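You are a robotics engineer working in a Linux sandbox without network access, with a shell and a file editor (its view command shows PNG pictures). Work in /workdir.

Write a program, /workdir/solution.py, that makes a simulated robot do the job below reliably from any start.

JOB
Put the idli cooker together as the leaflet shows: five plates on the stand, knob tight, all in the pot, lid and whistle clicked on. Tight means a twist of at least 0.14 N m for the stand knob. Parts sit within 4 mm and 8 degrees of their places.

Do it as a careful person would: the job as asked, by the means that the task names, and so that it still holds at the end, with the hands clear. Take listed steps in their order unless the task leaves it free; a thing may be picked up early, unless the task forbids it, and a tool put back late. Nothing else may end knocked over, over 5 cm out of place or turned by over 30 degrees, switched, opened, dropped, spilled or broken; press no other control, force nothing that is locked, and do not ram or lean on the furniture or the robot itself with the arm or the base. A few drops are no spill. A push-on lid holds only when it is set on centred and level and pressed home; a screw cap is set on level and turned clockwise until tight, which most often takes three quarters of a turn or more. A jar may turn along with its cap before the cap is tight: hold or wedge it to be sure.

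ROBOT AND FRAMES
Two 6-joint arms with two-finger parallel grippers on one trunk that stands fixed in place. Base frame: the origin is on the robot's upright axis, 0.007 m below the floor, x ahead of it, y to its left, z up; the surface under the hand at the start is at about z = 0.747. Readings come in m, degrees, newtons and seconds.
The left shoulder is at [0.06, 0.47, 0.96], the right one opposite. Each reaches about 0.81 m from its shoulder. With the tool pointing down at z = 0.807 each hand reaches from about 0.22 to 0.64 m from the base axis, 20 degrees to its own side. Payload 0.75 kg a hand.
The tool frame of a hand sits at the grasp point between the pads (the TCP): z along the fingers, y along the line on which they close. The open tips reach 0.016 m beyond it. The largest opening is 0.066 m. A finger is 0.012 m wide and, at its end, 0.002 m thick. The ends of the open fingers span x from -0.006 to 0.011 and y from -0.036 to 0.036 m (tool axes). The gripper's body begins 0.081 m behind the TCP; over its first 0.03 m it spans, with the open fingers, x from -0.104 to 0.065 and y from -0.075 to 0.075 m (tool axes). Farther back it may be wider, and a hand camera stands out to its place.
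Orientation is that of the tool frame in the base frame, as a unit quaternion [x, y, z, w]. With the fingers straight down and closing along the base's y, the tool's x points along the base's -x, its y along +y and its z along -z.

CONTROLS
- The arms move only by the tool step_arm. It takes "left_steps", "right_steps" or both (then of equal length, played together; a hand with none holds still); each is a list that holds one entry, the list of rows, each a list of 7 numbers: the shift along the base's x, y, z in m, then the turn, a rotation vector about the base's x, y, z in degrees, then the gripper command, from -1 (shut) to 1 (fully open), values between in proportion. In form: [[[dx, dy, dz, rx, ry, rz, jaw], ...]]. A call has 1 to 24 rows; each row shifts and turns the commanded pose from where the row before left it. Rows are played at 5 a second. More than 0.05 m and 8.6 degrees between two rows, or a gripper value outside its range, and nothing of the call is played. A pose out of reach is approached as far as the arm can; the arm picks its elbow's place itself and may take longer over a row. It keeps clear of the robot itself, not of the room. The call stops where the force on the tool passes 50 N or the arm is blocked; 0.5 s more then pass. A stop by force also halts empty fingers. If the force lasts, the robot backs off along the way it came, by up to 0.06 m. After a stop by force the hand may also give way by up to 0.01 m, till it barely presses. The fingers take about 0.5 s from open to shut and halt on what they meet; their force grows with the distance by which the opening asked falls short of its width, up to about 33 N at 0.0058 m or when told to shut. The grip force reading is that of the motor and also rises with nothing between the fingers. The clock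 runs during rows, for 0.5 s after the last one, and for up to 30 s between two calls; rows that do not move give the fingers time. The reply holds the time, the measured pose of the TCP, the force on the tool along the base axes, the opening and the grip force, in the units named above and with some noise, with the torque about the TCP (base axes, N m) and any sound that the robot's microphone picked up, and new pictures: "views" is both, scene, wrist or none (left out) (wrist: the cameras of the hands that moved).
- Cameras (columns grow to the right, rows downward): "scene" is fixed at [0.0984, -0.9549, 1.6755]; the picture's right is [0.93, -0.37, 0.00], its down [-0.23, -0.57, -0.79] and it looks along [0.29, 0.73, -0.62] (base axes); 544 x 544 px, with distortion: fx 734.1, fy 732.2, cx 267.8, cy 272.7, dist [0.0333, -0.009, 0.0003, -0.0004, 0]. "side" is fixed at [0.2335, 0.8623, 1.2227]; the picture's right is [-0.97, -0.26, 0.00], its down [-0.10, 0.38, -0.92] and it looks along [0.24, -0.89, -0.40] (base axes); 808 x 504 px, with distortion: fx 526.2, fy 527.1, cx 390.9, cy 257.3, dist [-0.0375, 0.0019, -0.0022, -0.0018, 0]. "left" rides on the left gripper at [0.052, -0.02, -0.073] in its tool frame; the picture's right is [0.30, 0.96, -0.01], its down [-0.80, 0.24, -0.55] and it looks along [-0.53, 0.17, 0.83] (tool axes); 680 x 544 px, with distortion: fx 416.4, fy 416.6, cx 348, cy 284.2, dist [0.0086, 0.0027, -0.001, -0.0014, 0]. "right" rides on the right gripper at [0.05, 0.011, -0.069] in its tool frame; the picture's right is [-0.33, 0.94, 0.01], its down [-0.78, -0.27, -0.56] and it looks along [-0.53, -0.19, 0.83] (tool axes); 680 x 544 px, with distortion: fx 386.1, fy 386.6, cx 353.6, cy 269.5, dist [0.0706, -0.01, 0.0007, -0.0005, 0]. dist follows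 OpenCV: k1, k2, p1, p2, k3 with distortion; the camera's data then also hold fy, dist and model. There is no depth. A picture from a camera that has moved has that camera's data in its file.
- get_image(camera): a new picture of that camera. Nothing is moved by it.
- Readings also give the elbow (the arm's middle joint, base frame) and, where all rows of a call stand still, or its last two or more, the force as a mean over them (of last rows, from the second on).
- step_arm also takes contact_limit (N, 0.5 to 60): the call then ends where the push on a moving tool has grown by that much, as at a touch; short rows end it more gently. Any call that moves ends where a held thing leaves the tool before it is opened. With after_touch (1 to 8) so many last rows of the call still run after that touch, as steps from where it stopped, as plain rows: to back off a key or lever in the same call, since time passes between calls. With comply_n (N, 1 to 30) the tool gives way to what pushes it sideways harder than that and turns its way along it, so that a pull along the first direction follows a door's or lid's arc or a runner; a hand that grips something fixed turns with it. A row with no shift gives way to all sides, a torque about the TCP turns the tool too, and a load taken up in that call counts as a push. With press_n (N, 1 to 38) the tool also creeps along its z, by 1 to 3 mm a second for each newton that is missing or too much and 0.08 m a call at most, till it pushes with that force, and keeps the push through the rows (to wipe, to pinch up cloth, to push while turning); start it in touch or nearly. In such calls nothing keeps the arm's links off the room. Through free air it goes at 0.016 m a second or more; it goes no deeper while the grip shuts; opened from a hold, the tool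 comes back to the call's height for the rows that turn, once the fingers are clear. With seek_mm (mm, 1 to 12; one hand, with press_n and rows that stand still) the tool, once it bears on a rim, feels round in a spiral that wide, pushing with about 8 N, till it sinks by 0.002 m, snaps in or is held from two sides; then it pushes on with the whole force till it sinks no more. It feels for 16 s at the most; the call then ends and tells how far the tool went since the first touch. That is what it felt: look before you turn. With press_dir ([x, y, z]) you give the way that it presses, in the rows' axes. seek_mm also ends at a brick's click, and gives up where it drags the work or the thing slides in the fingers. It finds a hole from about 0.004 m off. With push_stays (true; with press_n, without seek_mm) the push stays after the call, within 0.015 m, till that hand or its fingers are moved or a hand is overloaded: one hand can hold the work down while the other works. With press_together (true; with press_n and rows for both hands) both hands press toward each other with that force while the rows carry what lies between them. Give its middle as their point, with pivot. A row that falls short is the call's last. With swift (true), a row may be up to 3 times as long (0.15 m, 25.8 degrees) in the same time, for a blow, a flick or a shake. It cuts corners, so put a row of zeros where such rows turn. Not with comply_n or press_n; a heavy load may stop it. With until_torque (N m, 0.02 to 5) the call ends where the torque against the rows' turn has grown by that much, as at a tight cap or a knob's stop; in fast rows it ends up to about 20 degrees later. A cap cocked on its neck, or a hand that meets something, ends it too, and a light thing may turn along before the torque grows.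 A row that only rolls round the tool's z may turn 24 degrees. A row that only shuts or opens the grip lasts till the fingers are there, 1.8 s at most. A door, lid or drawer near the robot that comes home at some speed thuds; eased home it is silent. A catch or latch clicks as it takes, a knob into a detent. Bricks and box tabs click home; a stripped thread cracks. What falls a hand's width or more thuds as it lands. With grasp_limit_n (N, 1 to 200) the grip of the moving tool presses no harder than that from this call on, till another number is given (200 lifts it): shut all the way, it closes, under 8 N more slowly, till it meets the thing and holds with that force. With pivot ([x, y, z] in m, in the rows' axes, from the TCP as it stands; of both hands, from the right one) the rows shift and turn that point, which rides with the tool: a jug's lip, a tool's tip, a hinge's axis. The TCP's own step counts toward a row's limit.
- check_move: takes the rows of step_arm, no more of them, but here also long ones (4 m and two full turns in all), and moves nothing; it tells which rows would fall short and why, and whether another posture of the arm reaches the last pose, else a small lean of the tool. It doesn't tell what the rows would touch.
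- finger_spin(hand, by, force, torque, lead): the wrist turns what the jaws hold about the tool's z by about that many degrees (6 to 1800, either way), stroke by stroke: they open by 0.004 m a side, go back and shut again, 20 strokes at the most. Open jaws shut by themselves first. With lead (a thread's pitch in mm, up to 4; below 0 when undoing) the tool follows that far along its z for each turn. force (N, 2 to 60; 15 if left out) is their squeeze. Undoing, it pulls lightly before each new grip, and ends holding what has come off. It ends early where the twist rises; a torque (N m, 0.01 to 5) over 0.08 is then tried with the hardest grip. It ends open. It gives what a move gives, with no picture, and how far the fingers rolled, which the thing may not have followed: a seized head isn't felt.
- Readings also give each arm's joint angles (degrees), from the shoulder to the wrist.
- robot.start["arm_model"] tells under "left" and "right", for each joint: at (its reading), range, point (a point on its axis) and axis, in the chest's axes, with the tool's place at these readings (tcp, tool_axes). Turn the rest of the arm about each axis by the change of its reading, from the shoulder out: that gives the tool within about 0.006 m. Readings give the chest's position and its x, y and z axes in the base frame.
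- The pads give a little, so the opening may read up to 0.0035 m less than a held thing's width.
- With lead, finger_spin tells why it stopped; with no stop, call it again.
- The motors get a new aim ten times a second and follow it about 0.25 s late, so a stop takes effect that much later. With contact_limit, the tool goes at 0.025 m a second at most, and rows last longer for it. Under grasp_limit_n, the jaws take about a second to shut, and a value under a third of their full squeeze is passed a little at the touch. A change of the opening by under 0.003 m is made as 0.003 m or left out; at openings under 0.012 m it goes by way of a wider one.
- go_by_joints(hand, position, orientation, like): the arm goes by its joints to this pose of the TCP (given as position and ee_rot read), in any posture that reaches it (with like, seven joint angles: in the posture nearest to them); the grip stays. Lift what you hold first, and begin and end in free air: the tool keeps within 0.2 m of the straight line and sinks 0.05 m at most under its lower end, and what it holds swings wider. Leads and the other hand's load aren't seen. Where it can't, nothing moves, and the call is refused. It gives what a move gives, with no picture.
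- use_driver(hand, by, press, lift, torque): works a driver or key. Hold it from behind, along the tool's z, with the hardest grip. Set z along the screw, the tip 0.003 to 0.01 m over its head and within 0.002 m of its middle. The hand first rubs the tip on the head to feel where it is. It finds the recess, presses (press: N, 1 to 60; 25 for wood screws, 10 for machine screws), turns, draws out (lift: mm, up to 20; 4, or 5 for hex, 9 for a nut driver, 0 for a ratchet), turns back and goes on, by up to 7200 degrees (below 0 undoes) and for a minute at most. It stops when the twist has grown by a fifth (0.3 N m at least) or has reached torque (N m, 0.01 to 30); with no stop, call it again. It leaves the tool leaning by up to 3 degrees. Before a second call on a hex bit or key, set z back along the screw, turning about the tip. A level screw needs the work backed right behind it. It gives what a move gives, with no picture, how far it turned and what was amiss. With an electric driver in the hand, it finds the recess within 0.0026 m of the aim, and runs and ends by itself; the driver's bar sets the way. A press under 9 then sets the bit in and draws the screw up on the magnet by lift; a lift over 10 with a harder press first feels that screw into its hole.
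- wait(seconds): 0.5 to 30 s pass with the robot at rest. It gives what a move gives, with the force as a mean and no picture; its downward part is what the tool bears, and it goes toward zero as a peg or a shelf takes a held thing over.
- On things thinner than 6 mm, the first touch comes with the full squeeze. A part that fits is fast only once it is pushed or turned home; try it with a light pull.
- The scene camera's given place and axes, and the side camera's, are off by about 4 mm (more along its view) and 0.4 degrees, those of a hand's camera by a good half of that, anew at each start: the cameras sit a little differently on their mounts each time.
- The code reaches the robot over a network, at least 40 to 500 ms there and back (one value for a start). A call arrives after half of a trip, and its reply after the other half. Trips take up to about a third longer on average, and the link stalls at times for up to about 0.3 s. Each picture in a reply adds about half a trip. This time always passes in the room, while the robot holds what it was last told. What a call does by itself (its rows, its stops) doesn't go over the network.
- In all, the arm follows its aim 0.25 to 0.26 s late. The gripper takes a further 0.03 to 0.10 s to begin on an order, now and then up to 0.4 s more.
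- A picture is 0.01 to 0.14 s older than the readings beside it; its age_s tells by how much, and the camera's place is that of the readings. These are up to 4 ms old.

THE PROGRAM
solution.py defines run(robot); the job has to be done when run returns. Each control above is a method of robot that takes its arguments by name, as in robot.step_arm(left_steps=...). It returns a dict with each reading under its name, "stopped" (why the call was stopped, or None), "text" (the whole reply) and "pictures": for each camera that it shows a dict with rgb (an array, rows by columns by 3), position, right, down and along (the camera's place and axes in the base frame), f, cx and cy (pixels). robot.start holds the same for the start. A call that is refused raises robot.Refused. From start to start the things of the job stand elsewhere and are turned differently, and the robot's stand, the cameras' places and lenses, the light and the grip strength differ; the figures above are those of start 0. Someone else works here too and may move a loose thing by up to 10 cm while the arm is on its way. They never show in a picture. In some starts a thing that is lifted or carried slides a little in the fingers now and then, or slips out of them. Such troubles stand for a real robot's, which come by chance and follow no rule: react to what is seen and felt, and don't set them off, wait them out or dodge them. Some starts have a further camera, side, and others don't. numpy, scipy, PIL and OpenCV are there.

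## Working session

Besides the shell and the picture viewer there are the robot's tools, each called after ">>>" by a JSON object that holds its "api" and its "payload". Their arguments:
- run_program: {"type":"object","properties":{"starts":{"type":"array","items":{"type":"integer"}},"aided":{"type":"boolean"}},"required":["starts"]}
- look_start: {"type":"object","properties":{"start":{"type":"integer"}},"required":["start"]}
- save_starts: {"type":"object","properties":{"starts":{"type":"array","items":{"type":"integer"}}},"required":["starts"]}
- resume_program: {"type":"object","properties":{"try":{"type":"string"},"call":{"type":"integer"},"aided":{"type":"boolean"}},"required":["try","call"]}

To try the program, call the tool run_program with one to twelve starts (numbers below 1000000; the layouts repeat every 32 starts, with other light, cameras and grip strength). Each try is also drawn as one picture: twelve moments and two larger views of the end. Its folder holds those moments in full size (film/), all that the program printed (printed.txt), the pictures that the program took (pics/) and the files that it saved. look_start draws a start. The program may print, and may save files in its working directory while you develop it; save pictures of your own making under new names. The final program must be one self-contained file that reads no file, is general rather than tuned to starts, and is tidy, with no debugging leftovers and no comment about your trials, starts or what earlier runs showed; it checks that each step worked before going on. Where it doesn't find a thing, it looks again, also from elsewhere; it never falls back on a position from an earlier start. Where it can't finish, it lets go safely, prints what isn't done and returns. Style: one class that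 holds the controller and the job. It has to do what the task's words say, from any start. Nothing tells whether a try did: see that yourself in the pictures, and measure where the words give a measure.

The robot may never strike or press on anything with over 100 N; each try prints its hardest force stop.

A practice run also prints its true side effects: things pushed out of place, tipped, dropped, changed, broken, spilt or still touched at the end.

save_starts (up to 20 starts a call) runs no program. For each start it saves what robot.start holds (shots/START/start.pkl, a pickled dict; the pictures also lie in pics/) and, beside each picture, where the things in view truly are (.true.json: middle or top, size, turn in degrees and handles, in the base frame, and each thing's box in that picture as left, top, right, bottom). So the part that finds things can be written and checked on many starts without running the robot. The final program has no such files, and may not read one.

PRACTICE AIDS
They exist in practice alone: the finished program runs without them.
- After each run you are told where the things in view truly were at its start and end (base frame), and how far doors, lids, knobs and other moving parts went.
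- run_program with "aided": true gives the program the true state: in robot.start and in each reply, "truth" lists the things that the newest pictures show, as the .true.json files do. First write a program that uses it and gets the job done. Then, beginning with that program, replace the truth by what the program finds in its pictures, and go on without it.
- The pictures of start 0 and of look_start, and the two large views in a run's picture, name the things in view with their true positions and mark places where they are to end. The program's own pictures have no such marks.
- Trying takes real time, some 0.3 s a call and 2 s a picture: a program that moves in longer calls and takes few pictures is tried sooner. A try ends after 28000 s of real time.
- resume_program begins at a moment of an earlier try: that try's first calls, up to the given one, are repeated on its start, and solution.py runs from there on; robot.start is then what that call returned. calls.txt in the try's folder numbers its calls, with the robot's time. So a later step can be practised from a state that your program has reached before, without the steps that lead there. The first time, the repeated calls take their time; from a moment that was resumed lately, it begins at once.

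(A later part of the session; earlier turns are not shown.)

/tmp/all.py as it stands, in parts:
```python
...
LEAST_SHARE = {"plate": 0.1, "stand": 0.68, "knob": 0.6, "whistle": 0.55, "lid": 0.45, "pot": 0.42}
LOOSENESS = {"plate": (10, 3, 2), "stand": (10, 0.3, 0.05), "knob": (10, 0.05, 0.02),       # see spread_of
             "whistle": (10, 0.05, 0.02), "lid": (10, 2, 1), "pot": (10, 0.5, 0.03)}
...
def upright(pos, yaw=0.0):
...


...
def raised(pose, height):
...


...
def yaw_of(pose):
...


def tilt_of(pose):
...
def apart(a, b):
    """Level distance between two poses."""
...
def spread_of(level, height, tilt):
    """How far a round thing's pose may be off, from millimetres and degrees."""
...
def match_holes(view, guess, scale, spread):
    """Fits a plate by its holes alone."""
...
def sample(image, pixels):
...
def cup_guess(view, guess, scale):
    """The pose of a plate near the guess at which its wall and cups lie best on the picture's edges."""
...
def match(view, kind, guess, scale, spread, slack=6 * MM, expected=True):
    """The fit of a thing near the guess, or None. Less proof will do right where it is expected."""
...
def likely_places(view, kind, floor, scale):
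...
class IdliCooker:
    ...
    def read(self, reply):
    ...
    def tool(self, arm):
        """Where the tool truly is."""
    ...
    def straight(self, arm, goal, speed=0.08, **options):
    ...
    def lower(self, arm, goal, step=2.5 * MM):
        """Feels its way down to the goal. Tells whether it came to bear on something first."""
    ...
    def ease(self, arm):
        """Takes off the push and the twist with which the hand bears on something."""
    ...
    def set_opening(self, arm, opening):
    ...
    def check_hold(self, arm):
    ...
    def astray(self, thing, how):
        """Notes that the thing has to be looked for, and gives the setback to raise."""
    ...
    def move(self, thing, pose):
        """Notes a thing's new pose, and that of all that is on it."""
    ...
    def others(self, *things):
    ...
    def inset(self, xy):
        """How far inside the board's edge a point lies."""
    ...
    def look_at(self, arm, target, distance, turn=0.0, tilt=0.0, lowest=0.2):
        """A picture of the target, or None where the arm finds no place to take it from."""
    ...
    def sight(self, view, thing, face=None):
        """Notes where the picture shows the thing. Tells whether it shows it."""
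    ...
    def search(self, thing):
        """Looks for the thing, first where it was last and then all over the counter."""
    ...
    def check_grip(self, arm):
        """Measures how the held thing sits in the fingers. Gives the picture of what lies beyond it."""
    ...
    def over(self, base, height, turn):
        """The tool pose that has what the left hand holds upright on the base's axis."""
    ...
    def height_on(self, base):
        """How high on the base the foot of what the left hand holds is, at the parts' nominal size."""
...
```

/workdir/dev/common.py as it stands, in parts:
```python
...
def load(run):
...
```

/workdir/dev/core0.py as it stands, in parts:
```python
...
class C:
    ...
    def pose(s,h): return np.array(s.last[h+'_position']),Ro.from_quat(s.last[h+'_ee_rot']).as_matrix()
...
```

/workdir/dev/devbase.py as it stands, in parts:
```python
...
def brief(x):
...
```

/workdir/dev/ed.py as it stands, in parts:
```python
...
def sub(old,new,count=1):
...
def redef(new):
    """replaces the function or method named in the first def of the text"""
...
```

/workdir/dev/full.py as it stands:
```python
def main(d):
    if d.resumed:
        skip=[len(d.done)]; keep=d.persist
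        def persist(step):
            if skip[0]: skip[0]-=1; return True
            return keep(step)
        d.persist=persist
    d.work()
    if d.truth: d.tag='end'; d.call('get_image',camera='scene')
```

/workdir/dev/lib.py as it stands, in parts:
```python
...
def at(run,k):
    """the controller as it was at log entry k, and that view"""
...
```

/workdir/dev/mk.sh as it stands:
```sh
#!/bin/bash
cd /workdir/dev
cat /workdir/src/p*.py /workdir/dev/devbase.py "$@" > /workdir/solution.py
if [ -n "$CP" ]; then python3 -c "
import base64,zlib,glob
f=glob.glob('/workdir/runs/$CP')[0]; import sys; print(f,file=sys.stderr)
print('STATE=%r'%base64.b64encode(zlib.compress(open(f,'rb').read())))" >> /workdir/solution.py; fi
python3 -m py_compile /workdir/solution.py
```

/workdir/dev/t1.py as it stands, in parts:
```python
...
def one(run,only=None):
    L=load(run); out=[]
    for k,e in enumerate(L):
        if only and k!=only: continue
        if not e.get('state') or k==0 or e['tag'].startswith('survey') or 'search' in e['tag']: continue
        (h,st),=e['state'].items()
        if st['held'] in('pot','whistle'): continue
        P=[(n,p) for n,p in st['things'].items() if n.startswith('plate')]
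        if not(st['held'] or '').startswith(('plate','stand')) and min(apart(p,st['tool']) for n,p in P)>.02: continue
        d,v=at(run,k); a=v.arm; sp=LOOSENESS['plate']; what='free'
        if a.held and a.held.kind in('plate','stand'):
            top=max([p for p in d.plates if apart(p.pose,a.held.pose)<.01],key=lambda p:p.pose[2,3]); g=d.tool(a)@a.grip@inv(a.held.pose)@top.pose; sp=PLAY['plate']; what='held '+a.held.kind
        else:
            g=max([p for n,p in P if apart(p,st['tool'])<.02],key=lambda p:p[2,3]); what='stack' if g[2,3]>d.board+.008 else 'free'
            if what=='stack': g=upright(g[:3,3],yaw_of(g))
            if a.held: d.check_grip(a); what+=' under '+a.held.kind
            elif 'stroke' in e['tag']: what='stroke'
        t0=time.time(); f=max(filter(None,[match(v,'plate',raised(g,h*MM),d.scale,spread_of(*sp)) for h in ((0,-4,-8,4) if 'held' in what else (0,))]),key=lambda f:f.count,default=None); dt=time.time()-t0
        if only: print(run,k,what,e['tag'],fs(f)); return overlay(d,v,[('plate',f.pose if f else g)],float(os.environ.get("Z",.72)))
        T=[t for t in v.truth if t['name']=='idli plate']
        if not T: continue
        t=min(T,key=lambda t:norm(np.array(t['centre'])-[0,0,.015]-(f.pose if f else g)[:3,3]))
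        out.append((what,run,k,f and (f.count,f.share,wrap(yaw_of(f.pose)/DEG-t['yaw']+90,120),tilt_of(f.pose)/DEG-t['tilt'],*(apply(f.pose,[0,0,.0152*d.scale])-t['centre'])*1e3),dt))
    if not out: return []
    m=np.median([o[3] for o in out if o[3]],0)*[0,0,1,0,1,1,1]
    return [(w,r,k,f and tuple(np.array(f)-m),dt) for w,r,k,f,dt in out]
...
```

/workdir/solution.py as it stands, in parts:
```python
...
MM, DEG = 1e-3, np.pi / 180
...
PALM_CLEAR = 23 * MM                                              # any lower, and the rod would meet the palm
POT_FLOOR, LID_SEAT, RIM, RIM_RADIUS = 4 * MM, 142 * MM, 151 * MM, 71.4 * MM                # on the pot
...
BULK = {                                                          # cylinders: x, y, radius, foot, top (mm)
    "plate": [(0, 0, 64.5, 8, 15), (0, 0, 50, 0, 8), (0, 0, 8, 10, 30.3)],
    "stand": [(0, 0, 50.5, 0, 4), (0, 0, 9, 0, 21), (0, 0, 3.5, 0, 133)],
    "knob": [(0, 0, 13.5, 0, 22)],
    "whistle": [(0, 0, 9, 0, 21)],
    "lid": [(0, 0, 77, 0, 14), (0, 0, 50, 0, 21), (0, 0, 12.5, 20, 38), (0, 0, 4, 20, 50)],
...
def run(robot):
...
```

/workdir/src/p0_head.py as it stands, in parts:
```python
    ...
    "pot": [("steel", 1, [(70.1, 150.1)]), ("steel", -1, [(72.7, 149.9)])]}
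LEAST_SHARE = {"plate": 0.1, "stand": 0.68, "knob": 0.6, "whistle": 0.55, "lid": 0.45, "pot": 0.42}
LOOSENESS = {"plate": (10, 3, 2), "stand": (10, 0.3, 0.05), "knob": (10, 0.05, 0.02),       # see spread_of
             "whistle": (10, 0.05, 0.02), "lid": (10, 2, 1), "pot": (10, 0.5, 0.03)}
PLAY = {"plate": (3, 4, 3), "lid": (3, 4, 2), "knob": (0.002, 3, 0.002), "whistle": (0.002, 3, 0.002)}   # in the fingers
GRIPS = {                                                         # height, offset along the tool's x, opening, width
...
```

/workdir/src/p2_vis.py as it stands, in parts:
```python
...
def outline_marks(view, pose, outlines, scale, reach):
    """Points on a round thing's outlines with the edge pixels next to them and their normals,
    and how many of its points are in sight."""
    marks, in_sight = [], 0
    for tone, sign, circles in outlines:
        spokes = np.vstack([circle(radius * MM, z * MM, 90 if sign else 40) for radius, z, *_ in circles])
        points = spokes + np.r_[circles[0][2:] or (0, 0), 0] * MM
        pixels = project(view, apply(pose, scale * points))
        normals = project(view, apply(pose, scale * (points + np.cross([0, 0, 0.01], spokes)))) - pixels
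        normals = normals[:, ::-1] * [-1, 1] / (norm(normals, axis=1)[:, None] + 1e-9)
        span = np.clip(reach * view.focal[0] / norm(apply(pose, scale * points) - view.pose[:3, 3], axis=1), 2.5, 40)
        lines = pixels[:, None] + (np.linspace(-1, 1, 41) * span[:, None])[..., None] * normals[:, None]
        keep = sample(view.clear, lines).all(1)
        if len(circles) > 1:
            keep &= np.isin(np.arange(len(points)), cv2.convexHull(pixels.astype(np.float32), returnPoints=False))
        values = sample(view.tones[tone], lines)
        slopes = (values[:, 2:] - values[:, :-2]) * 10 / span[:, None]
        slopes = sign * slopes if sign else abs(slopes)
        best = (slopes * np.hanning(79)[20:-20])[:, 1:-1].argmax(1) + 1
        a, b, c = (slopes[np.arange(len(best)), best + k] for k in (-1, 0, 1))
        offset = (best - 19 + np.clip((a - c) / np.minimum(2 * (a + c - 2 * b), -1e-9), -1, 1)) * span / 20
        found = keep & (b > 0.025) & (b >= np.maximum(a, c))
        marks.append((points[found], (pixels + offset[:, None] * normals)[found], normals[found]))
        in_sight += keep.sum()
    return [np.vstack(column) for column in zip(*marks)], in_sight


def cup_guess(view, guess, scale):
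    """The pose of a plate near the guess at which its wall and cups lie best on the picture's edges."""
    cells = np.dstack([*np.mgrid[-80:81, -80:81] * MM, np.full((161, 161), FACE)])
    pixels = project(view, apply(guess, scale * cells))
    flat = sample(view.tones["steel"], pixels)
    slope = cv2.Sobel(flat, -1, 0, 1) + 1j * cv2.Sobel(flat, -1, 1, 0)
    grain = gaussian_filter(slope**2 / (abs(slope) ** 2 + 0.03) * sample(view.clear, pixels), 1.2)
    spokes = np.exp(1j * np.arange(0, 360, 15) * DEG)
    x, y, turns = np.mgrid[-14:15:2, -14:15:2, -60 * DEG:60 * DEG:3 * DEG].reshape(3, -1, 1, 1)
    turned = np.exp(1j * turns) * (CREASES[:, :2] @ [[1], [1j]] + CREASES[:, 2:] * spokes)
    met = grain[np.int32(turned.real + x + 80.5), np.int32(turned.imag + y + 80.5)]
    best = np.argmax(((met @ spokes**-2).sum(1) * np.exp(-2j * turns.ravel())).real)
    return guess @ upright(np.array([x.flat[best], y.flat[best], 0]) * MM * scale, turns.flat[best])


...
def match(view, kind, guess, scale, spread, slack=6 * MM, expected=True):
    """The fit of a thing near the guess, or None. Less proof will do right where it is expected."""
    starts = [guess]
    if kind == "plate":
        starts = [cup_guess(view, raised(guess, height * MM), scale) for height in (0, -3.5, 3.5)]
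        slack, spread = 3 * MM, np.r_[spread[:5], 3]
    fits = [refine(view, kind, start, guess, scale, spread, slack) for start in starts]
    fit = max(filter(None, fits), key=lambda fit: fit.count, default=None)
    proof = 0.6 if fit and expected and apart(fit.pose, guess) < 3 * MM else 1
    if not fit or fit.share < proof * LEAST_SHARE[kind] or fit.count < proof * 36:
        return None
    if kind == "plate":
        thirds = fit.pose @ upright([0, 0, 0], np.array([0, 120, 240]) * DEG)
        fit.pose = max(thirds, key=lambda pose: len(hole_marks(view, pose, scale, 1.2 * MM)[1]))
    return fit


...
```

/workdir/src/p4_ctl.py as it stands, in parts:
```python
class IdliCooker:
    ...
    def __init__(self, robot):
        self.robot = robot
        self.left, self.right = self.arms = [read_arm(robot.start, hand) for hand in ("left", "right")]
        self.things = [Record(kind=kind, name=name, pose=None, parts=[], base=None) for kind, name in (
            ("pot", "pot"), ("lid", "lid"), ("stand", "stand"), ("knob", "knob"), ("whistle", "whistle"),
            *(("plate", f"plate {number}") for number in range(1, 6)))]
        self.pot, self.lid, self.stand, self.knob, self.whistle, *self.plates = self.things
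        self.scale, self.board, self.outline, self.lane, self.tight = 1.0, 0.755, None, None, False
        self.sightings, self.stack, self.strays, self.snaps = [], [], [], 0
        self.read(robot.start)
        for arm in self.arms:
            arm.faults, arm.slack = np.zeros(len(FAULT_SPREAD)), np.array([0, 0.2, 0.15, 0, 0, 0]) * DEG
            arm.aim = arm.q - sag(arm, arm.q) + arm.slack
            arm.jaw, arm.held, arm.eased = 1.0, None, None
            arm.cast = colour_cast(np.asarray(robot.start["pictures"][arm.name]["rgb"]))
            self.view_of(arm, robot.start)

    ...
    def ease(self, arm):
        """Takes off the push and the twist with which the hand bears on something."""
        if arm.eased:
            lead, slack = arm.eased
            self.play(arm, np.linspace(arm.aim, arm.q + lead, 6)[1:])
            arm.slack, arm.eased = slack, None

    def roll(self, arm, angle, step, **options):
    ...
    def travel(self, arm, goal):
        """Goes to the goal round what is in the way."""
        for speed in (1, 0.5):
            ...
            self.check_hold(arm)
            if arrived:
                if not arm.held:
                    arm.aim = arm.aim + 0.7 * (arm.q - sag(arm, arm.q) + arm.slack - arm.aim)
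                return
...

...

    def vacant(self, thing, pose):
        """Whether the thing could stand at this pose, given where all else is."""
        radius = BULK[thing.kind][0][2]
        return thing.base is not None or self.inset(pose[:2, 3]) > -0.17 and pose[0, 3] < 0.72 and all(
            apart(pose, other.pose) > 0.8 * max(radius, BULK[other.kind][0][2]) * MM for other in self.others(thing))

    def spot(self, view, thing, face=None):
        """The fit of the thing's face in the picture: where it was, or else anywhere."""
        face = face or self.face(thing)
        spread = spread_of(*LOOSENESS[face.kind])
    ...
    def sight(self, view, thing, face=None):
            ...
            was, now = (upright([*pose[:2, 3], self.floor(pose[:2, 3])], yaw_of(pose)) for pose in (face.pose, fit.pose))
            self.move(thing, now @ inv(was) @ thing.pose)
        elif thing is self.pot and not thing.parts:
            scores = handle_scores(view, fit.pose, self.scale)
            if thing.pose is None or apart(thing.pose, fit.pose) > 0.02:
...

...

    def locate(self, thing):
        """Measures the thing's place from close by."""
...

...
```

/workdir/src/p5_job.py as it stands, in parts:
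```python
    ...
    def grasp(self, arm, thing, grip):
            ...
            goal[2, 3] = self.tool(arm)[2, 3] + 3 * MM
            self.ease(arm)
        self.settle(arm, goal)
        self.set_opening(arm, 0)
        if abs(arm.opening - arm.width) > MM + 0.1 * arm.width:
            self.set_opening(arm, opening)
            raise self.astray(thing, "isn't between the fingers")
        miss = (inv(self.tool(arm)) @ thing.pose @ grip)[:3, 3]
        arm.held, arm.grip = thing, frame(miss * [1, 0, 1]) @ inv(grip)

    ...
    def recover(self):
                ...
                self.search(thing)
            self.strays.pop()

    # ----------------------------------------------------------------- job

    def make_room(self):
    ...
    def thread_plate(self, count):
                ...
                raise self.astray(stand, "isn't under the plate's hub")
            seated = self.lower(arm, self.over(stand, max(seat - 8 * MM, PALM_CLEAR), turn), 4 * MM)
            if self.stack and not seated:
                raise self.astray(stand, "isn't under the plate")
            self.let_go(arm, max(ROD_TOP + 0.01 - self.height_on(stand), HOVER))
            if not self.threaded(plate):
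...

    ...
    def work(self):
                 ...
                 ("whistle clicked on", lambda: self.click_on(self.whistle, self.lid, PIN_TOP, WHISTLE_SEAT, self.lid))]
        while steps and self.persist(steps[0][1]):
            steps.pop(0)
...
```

View /workdir/dev/m0.png

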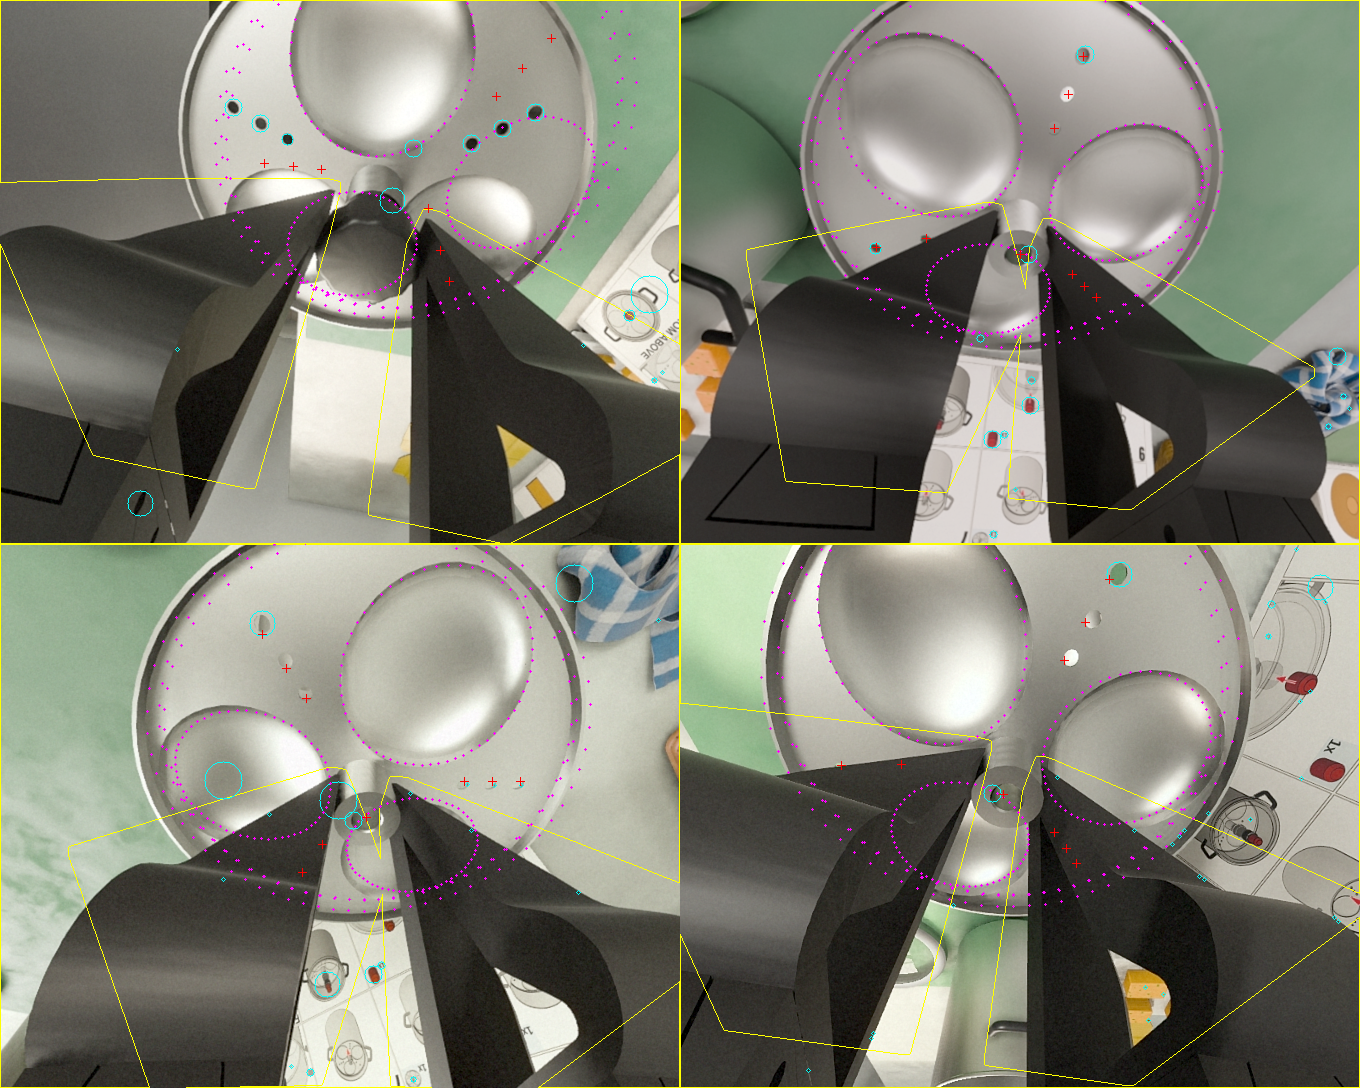

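```bash
cd /workdir/dev; python3 - <<'EOF'
from ed import *
sub("""    grain = gaussian_filter(slope**2 / (abs(slope) ** 2 + 0.03) * sample(view.clear, pixels), 1.2)
""","""    slope -= gaussian_filter(slope, 1.5)
    grain = gaussian_filter(slope**2 / (abs(slope) ** 2 + 0.01) * sample(view.clear, pixels), 0.8)
""")
sub("slopes = sign * slopes if sign else abs(slopes)","slopes = sign * slopes if sign else 2 * np.maximum(abs(slopes) - gaussian_filter(abs(slopes), (0, 0.025 / reach)), 0)")
s=open('t1.py').read()
s=s.replace("        out.append((what,","        if what=='held plate' and os.environ.get('V'): print(run[-2:],k,'%.1f/%.1f'%(t['tilt'],tilt_of(g)/DEG),end='; ')\n        out.append((what,")
open('t1.py','w').write(s)
EOF
V=1 python3 t1.py 018 022 | cut -c1-600
```

```text
28 103 0.0/0.1; 28 142 1.0/0.6; 28 187 0.0/0.1; 28 233 0.0/0.4; 28 283 0.0/0.1; t2 83 0.0/0.0; t2 178 0.0/0.3; t2 267 0.0/0.5; t2 320 1.0/0.4; t2 363 4.0/0.2; t5 80 1.0/0.2; t5 157 1.0/0.4; t5 205 1.0/0.5; t5 253 1.0/0.1; t5 310 1.0/0.4; t5 348 1.0/0.6; t0 95 0.0/0.1; t0 179 0.0/0.3; t0 228 0.0/0.2; t0 279 4.0/0.4; t0 321 0.0/0.1; t1 93 0.0/0.2; t1 169 0.0/0.2; t1 226 0.0/0.2; t1 274 0.0/0.2; t1 327 0.0/0.1; free 35 n>=45 share [0.3  0.34 0.68] rms [1.92 0.32 1.09 1.13 0.52] max [10.91  0.89  4.66  5.73  1.31] FAIL ['022s1:65'] BAD ['018s28:261', '022s4:101']
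held plate 26 n>=39 share [0.43 0.53 0.65] rms [0.41 0.98 0.32 0.44 1.  ] max [1.06 3.54 0.77 1.16 3.02] FAIL [] BAD ['022s1:274', '022s5:253', '022s5:348']
held stand 15 n>=68 share [0.5  0.55 0.63] rms [0.3  0.48 0.52 0.32 0.39] max [0.62 0.73 1.16 0.7  0.79] FAIL [] BAD []
stack 43 n>=39 share [0.27 0.49 0.64] rms [1.69 0.66 0.68 1.06 0.93] max [10.45  3.2   3.58  6.18  4.43] FAIL ['022s0:206', '022s2:208'] BAD ['022s0:120', '022s1:202', '022s2:757']
stack under knob 12 n>=89 share [0.68 0.69 0.73] rms [0.2  0.35 0.21 0.24 0.18] max [0.5  0.66 0.37 0.57 0.37] FAIL [] BAD []
stroke 19 n>=99 share [0.6  0.61 0.65] rms [0.27 0.23 0.3  0.35 0.23] max [0.51 0.37 0.59 0.93 0.39] FAIL [] BAD []
time 0.15360166512283624
```

```bash
cd /workdir/dev; Z=.66 python3 t1.py 022s1:274 022s5:253 022s0:120 022s2:757 022s4:101 018s28:261
```

```text
022_start1 274 held plate thread_plate/check_grip <561.2 397.7 900.5 y-78 t2.7> n62 sh0.52
022_start5 253 held plate thread_plate/check_grip <520.9 296.9 902.2 y-170 t2.7> n48 sh0.47
022_start0 120 stack thread_plate/threaded <441.7 34.8 767.0 y-11 t1.5> n69 sh0.38
022_start2 757 stack put_down <481.7 298.4 836.1 y4 t3.2> n75 sh0.38
022_start4 101 free thread_plate/take/grasp <549.9 278.4 761.1 y-146 t0.1> n97 sh0.67
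018_start28 261 free thread_plate/take/grasp <282.4 519.0 755.5 y-116 t12.0> n151 sh0.72
```

View /workdir/dev/m0.png

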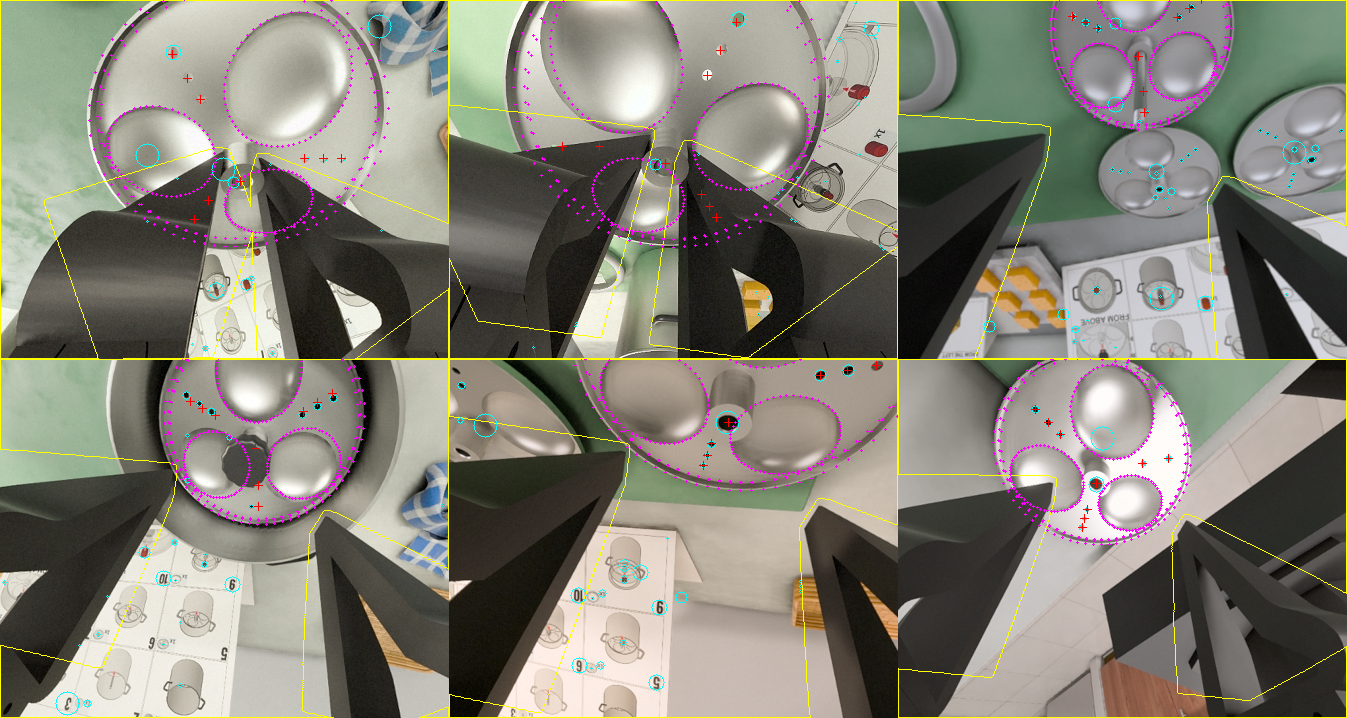

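```bash
cd /workdir/dev; python3 - <<'EOF'
from ed import *
sub("""        starts = [cup_guess(view, raised(guess, height * MM), scale) for height in (0, -3.5, 3.5)]
        slack, spread = 3 * MM, np.r_[spread[:5], 3]
""","""        slack, spread = 3.5 * MM, np.r_[spread[:5], 1]
        starts += [cup_guess(view, raised(guess, height * MM), scale) for height in (0, -3.5, 3.5)]
        starts += [fit.pose for start in starts if (fit := match_holes(view, start, scale, spread))]
""")
sub("np.mgrid[-14:15:2, -14:15:2, -60 * DEG:60 * DEG:3 * DEG]","np.mgrid[-12:13:1.5, -12:13:1.5, -60 * DEG:60 * DEG:2.5 * DEG]")
sub('PLAY = {"plate": (3, 4, 3)','PLAY = {"plate": (2, 4, 1)')
sub('LEAST_SHARE = {"plate": 0.1','LEAST_SHARE = {"plate": 0.45')
EOF
python3 t1.py 018 022 | cut -c1-600
```

```text
free 35 n>=84 share [0.58 0.63 0.68] rms [0.26 0.24 0.69 0.56 0.55] max [0.54 0.77 2.32 2.5  1.22] FAIL ['022s1:65'] BAD ['018s28:261']
held plate 26 n>=43 share [0.5  0.56 0.66] rms [0.3  0.32 0.28 0.34 0.3 ] max [0.51 0.63 0.6  0.71 0.59] FAIL [] BAD []
held stand 15 n>=71 share [0.5  0.6  0.64] rms [0.31 0.64 0.48 0.33 0.35] max [0.62 1.91 1.12 0.8  0.65] FAIL [] BAD ['022s5:127']
stack 44 n>=43 share [0.48 0.55 0.65] rms [0.31 0.26 0.36 0.26 0.42] max [0.69 0.63 1.1  0.72 1.17] FAIL ['022s1:202'] BAD []
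stack under knob 12 n>=89 share [0.69 0.71 0.73] rms [0.22 0.31 0.23 0.25 0.15] max [0.51 0.62 0.39 0.6  0.29] FAIL [] BAD []
stroke 19 n>=103 share [0.63 0.64 0.66] rms [0.27 0.22 0.31 0.36 0.23] max [0.52 0.39 0.62 0.96 0.4 ] FAIL [] BAD []
time 0.29402925142275743
```

```bash
cd /workdir/dev; cat > t2.py <<'EOF'
# false fits of a plate one step too high on the stack; plates in survey views; false plates on other things
from lib import *
LEAST_SHARE['plate']=0
def one(run):
    L=load(run); A=[];B=[];C=[]
    for k,e in enumerate(L):
        if not e.get('state') or k==0: continue
        (h,st),=e['state'].items()
        if 'threaded' in e['tag']:
            d,v=at(run,k); P=[p for n,p in st['things'].items() if n.startswith('plate') and apart(p,st['things']['stand'])<.01]
            g=max(P,key=lambda p:p[2,3]); f=match(v,'plate',upright(g[:3,3]+[0,0,.02],yaw_of(g)+60*DEG),d.scale,spread_of(*LOOSENESS['plate']))
            if f and abs(f.pose[2,3]-g[2,3]-.02)<.004: A.append(f.share)
        elif e['tag'].startswith('survey') and k%2:
            d,v=at(run,k); T=[np.array(t['centre']) for t in v.truth if t['name']=='idli plate']
            for g in likely_places(v,'plate',d.board,d.scale):
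                f=match(v,'plate',g,d.scale,spread_of(*LOOSENESS['plate']),expected=False)
                if f: (B if any(norm(t[:2]-f.pose[:2,3])<.015 for t in T) else C).append(f.share)
    return A,B,C
from multiprocessing import Pool
R=Pool(2).map(one,['022_start%d'%s for s in range(6)],1)
for i in range(3): X=sum([r[i] for r in R],[]); print(len(X),np.percentile(X or [0],[0,5,10,50,90,95,100]))
EOF
python3 t2.py
```

```text
2 [0.21 0.22 0.22 0.22 0.23 0.23 0.23]
224 [0.18 0.44 0.5  0.63 0.72 0.73 0.76]
149 [0.14 0.16 0.17 0.23 0.45 0.57 0.63]
```

```bash
cd /workdir/dev; sed -i "s/T=\[np.array(t\['centre'\]) for t in v.truth if t\['name'\]=='idli plate'\]/T=[np.array(t['centre']) for x in L[:k+12] for t in x['rep'].get('truth',[]) if t['name']=='idli plate']/; s/<.015 for t in T/<.03 for t in T/" t2.py; python3 t2.py
```

```text
2 [0.21 0.22 0.22 0.22 0.23 0.23 0.23]
243 [0.18 0.43 0.49 0.62 0.71 0.73 0.76]
130 [0.14 0.15 0.17 0.22 0.3  0.33 0.41]
```

```bash
cd /workdir/dev; python3 - <<'EOF'
from ed import *
sub('LEAST_SHARE = {"plate": 0.45','LEAST_SHARE = {"plate": 0.5')
sub("""            self.move(thing, now @ inv(was) @ thing.pose)
        elif""","""            self.move(thing, now @ inv(was) @ thing.pose)
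            fit.pose = upright(fit.pose[:3, 3], yaw_of(fit.pose))
        elif""")
sub("arm.jaw, arm.held, arm.eased = 1.0, None, None","arm.jaw, arm.held, arm.eased, arm.free_height = 1.0, None, None, 0")
sub("""            if arrived:
                if not arm.held:""","""            if arrived:
                arm.free_height = goal[2, 3]
                if not arm.held:""")
redef('''
    def vacant(self, thing, pose):
        """Whether the thing could stand at this pose, given where all else is."""
        radius = BULK[thing.kind][0][2]
        nested = (self.pot, self.stand) if self.tight and thing.kind in ("pot", "stand") else ()
        return self.inset(pose[:2, 3]) > -0.17 and pose[0, 3] < 0.72 and all(
            apart(pose, other.pose) > 0.8 * max(radius, BULK[other.kind][0][2]) * MM
            for other in self.others(thing, *nested))
''')
sub('''    def locate(self, thing):''','''    def review(self):
        """Checks from above that the loose things are still where they were, and finds those that aren't."""
        def shows(view, thing):
            face = self.face(thing)
            fit = view and match(view, face.kind, face.pose, self.scale, spread_of(*LOOSENESS[face.kind]), expected=False)
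            return fit and apart(fit.pose, face.pose) < 0.01

        unseen = [thing for thing in self.others() if not thing.base]
        while unseen:
            thing = min(unseen, key=lambda thing: (BULK[thing.kind][0][2], -thing.pose[1, 3]))
            view = self.look_at(self.left, self.face(thing).pose[:3, 3] + [0, 0, RIM * (thing is self.pot)], 0.33)
            if not shows(view, thing) and not self.sight(view, thing):
                self.search(thing)
            unseen = [other for other in unseen if other is not thing and not shows(view, other)]

    def locate(self, thing):''')
sub("""            if arm.eased:
                self.ease(arm)
                self.straight(arm, raised(self.tool(arm), 0.025), 0.04)
            self.check_hold(arm)
""","""            self.ease(arm)
            if not arm.held and arm.jaw == -1:
                self.set_opening(arm, arm.opening + 0.02)
            if (rise := arm.free_height - self.tool(arm)[2, 3]) > 5 * MM:
                self.straight(arm, raised(self.tool(arm), rise), 0.04)
            self.check_hold(arm)
""")
sub("""            self.strays.pop()
""","""            self.strays.pop()
        if self.outline is not None and not self.whistle.base:
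            self.review()
""")
sub("""            seated = self.lower(arm, self.over(stand, max(seat - 8 * MM, PALM_CLEAR), turn), 4 * MM)
            if self.stack and not seated:
                raise self.astray(stand, "isn't under the plate")
""","""            seated = self.lower(arm, self.over(stand, max(seat - 0.015, PALM_CLEAR), turn), 4 * MM)
            if self.stack:
                self.check_grip(arm)
                if not seated or abs(self.height_on(stand) - seat) > 3.5 * MM:
                    raise self.astray(stand, "doesn't take the plate")
""")
EOF
cat devbase.py; ./mk.sh full.py
```

```text
import pickle, traceback, time, sys
def brief(x):
    if isinstance(x,Record):
        if hasattr(x,'rgb'): return 'view%d'%getattr(x,'k',-1)
        if hasattr(x,'share'): return 'fit(%s n%d sh%.2f h%d)'%(brief(x.pose),x.count,x.share,len(x.holes))
        return getattr(x,'name','rec')
    if isinstance(x,np.ndarray):
        if x.shape==(4,4): return '<%.1f %.1f %.1f y%.0f t%.1f>'%(*(x[:3,3]*1e3),yaw_of(x if x[2,2]>0 else x@frame(mat=TOOL_DOWN))/DEG,np.arccos(min(1,abs(x[2,2])))/DEG)
        return 'arr%s'%(x.shape,) if x.size>6 else str(x.round(4).tolist())
    if isinstance(x,(float,np.floating)): return '%.4g'%x
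    if isinstance(x,(tuple,list)): return '('+' '.join(map(brief,x))+')'
    return str(x)[:40]
class Dev(IdliCooker):
    def __init__(s, robot):
        s.LOG=[]; s.tag='start'; s.out=open('out.txt','w'); s.truth={}; s.now=0; s.depth=[]
        np.set_printoptions(precision=1,suppress=True,linewidth=200)
        s.rec('start',{},robot.start)
        super().__init__(robot)
    def say(s,*a): print('[%d t%.0f]'%(len(s.LOG)-1,s.now)+' '*len(s.depth),*a,file=s.out); s.out.flush()
    def rec(s,name,kw,rep):
        d=dict(rep); d['pictures']={k:{a:(b if a!='rgb' else None) for a,b in v.items()} for k,v in rep.get('pictures',{}).items()}
        s.now=rep.get('time',s.now)
        if rep.get('truth'): s.truth=rep['truth']
        s.LOG.append(dict(name=name,kw=kw,rep=d,tag='/'.join(s.depth) or s.tag))
        if hasattr(s,'arms'): s.LOG[-1]['aim']={a.name:(a.aim.copy(),a.slack.copy()) for a in s.arms}
        std=('stopped','text','time','truth','pictures','chest','arm_model','taken','stops so far')
        for k,v in rep.items():
            if not k.startswith(std+('left_','right_')) and 'joints allow' not in k: s.say('   !!',k,':',v)
        if rep.get('stopped'): s.say('   STOP',rep['stopped'])
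    def call(s,control,**kw):
        rep=super().call(control,**kw); s.rec(control,kw,rep); return rep
    def view_of(s,arm,reply):
        v=super().view_of(arm,reply); v.k=len(s.LOG)-1
        s.LOG[-1].setdefault('state',{})[arm.name]=dict(pose=v.pose,faults=arm.faults.copy(),scale=s.scale,board=s.board,tool=s.tool(arm),
            things={t.name:None if t.pose is None else t.pose.copy() for t in s.things},held=arm.held and arm.held.name,grip=getattr(arm,'grip',None),outline=s.outline)
        return v
    def persist(s,step):
        s.save('step%d'%len(s.__dict__.setdefault('done',[]))); r=super().persist(step); s.done.append(r); return r
    def save(s,name):
        st={k:v for k,v in s.__dict__.items() if k not in ('robot','LOG','out','views') and not callable(v)}
        pickle.dump(st,open('cp_%s_%d.pkl'%(name,len(s.LOG)-1),'wb'))
def _wrap(name,loud):
    f=getattr(Dev,name,None)
    if f is None: return
    def g(s,*a,**k):
        head=name+' '+' '.join(map(brief,a))
        if loud: s.say(head)
        s.depth.append(name)
        try: r=f(s,*a,**k)
        except (RuntimeError,s.robot.Refused) as e:
            s.depth.pop()
            if not getattr(e,'told',0): s.say('RAISE',head,':',e); e.told=1
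            raise
        s.depth.pop(); extra=''
        if name in('lower','press','settle','roll','ease','set_opening'): extra=' at %s F%.1f T%.2f w%.1f'%(brief(s.tool(a[0])),a[0].push,a[0].twist,a[0].opening*1e3)
        if name=='sight': extra=' '+brief(a[1].pose)
        if name in('check_grip','grasp'): extra=' grip '+brief(inv(a[0].grip))+' w%.1f'%(a[0].opening*1e3)
        if name=='survey': extra=' scale %.4f board %.4f '%(s.scale,s.board)+' '.join(t.name+brief(t.pose) for t in s.things)
        if not loud or r is not None or extra: s.say(('' if loud else head),'->',brief(r),extra)
        return r
    setattr(Dev,name,g)
for n in 'survey search locate grasp take let_go put_down shift bring fetch take_upright line_up aim make_room thread_plate threaded start_knob tighten_knob twist_tight end_stroke bring_pot fill_pot click_on holds_fast'.split(): _wrap(n,True)
for n in 'sight check_grip lower press settle roll ease travel plan_shift plan_fit'.split(): _wrap(n,False)
def run(robot):
    if 'STATE' in globals():
        import base64,zlib
        d=Dev.__new__(Dev); d.__dict__.update(pickle.loads(zlib.decompress(base64.b64decode(STATE))))
        d.robot=robot; d.LOG=[]; d.views=[]; d.out=open('out.txt','w'); d.resumed=True; d.rec('start',{},robot.start)
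        np.set_printoptions(precision=1,suppress=True,linewidth=200)
    else: d=Dev(robot); d.resumed=False
    try: main(d)
    except Exception: d.say(traceback.format_exc()); print(traceback.format_exc()[-400:])
    finally: d.say('cpu %.0f'%time.process_time()); pickle.dump(d.LOG,open('log.pkl','wb')); d.out.close()
KIND={'idli plate':'plate','idli stand':'stand','stand knob':'knob','whistle':'whistle','idli pot lid':'lid','idli pot':'pot'}
```

```bash
cd /workdir/dev; python3 - <<'EOF'
from ed import *
sub("""        if self.outline is not None and not self.whistle.base:
            self.review()
""","")
redef('''
    def persist(self, *actions):
        """Tries the actions till they are done, recovering from setbacks. Tells whether they were done."""
        for _ in range(7):
            try:
                for action in (self.recover, *actions):
                    action()
                return True
            except (RuntimeError, self.robot.Refused) as setback:
                print(f"Setback: {setback}.")
        return False
''')
sub("self.persist(steps[0][1])","self.persist(self.review, steps[0][1])")
s=open('devbase.py').read()
s=s.replace("sh%.2f h%d)'%(brief(x.pose),x.count,x.share,len(x.holes))","sh%.2f)'%(brief(x.pose),x.count,x.share)").replace("def persist(s,step)","def persist(s,*step)").replace("super().persist(step)","super().persist(*step)").replace("'survey search","'review survey search")
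open('devbase.py','w').write(s)
s=open('full.py').read().replace("persist(step)","persist(*step)").replace("keep(step)","keep(*step)"); open('full.py','w').write(s)
EOF
./mk.sh full.py
```

```text
(no output)
```

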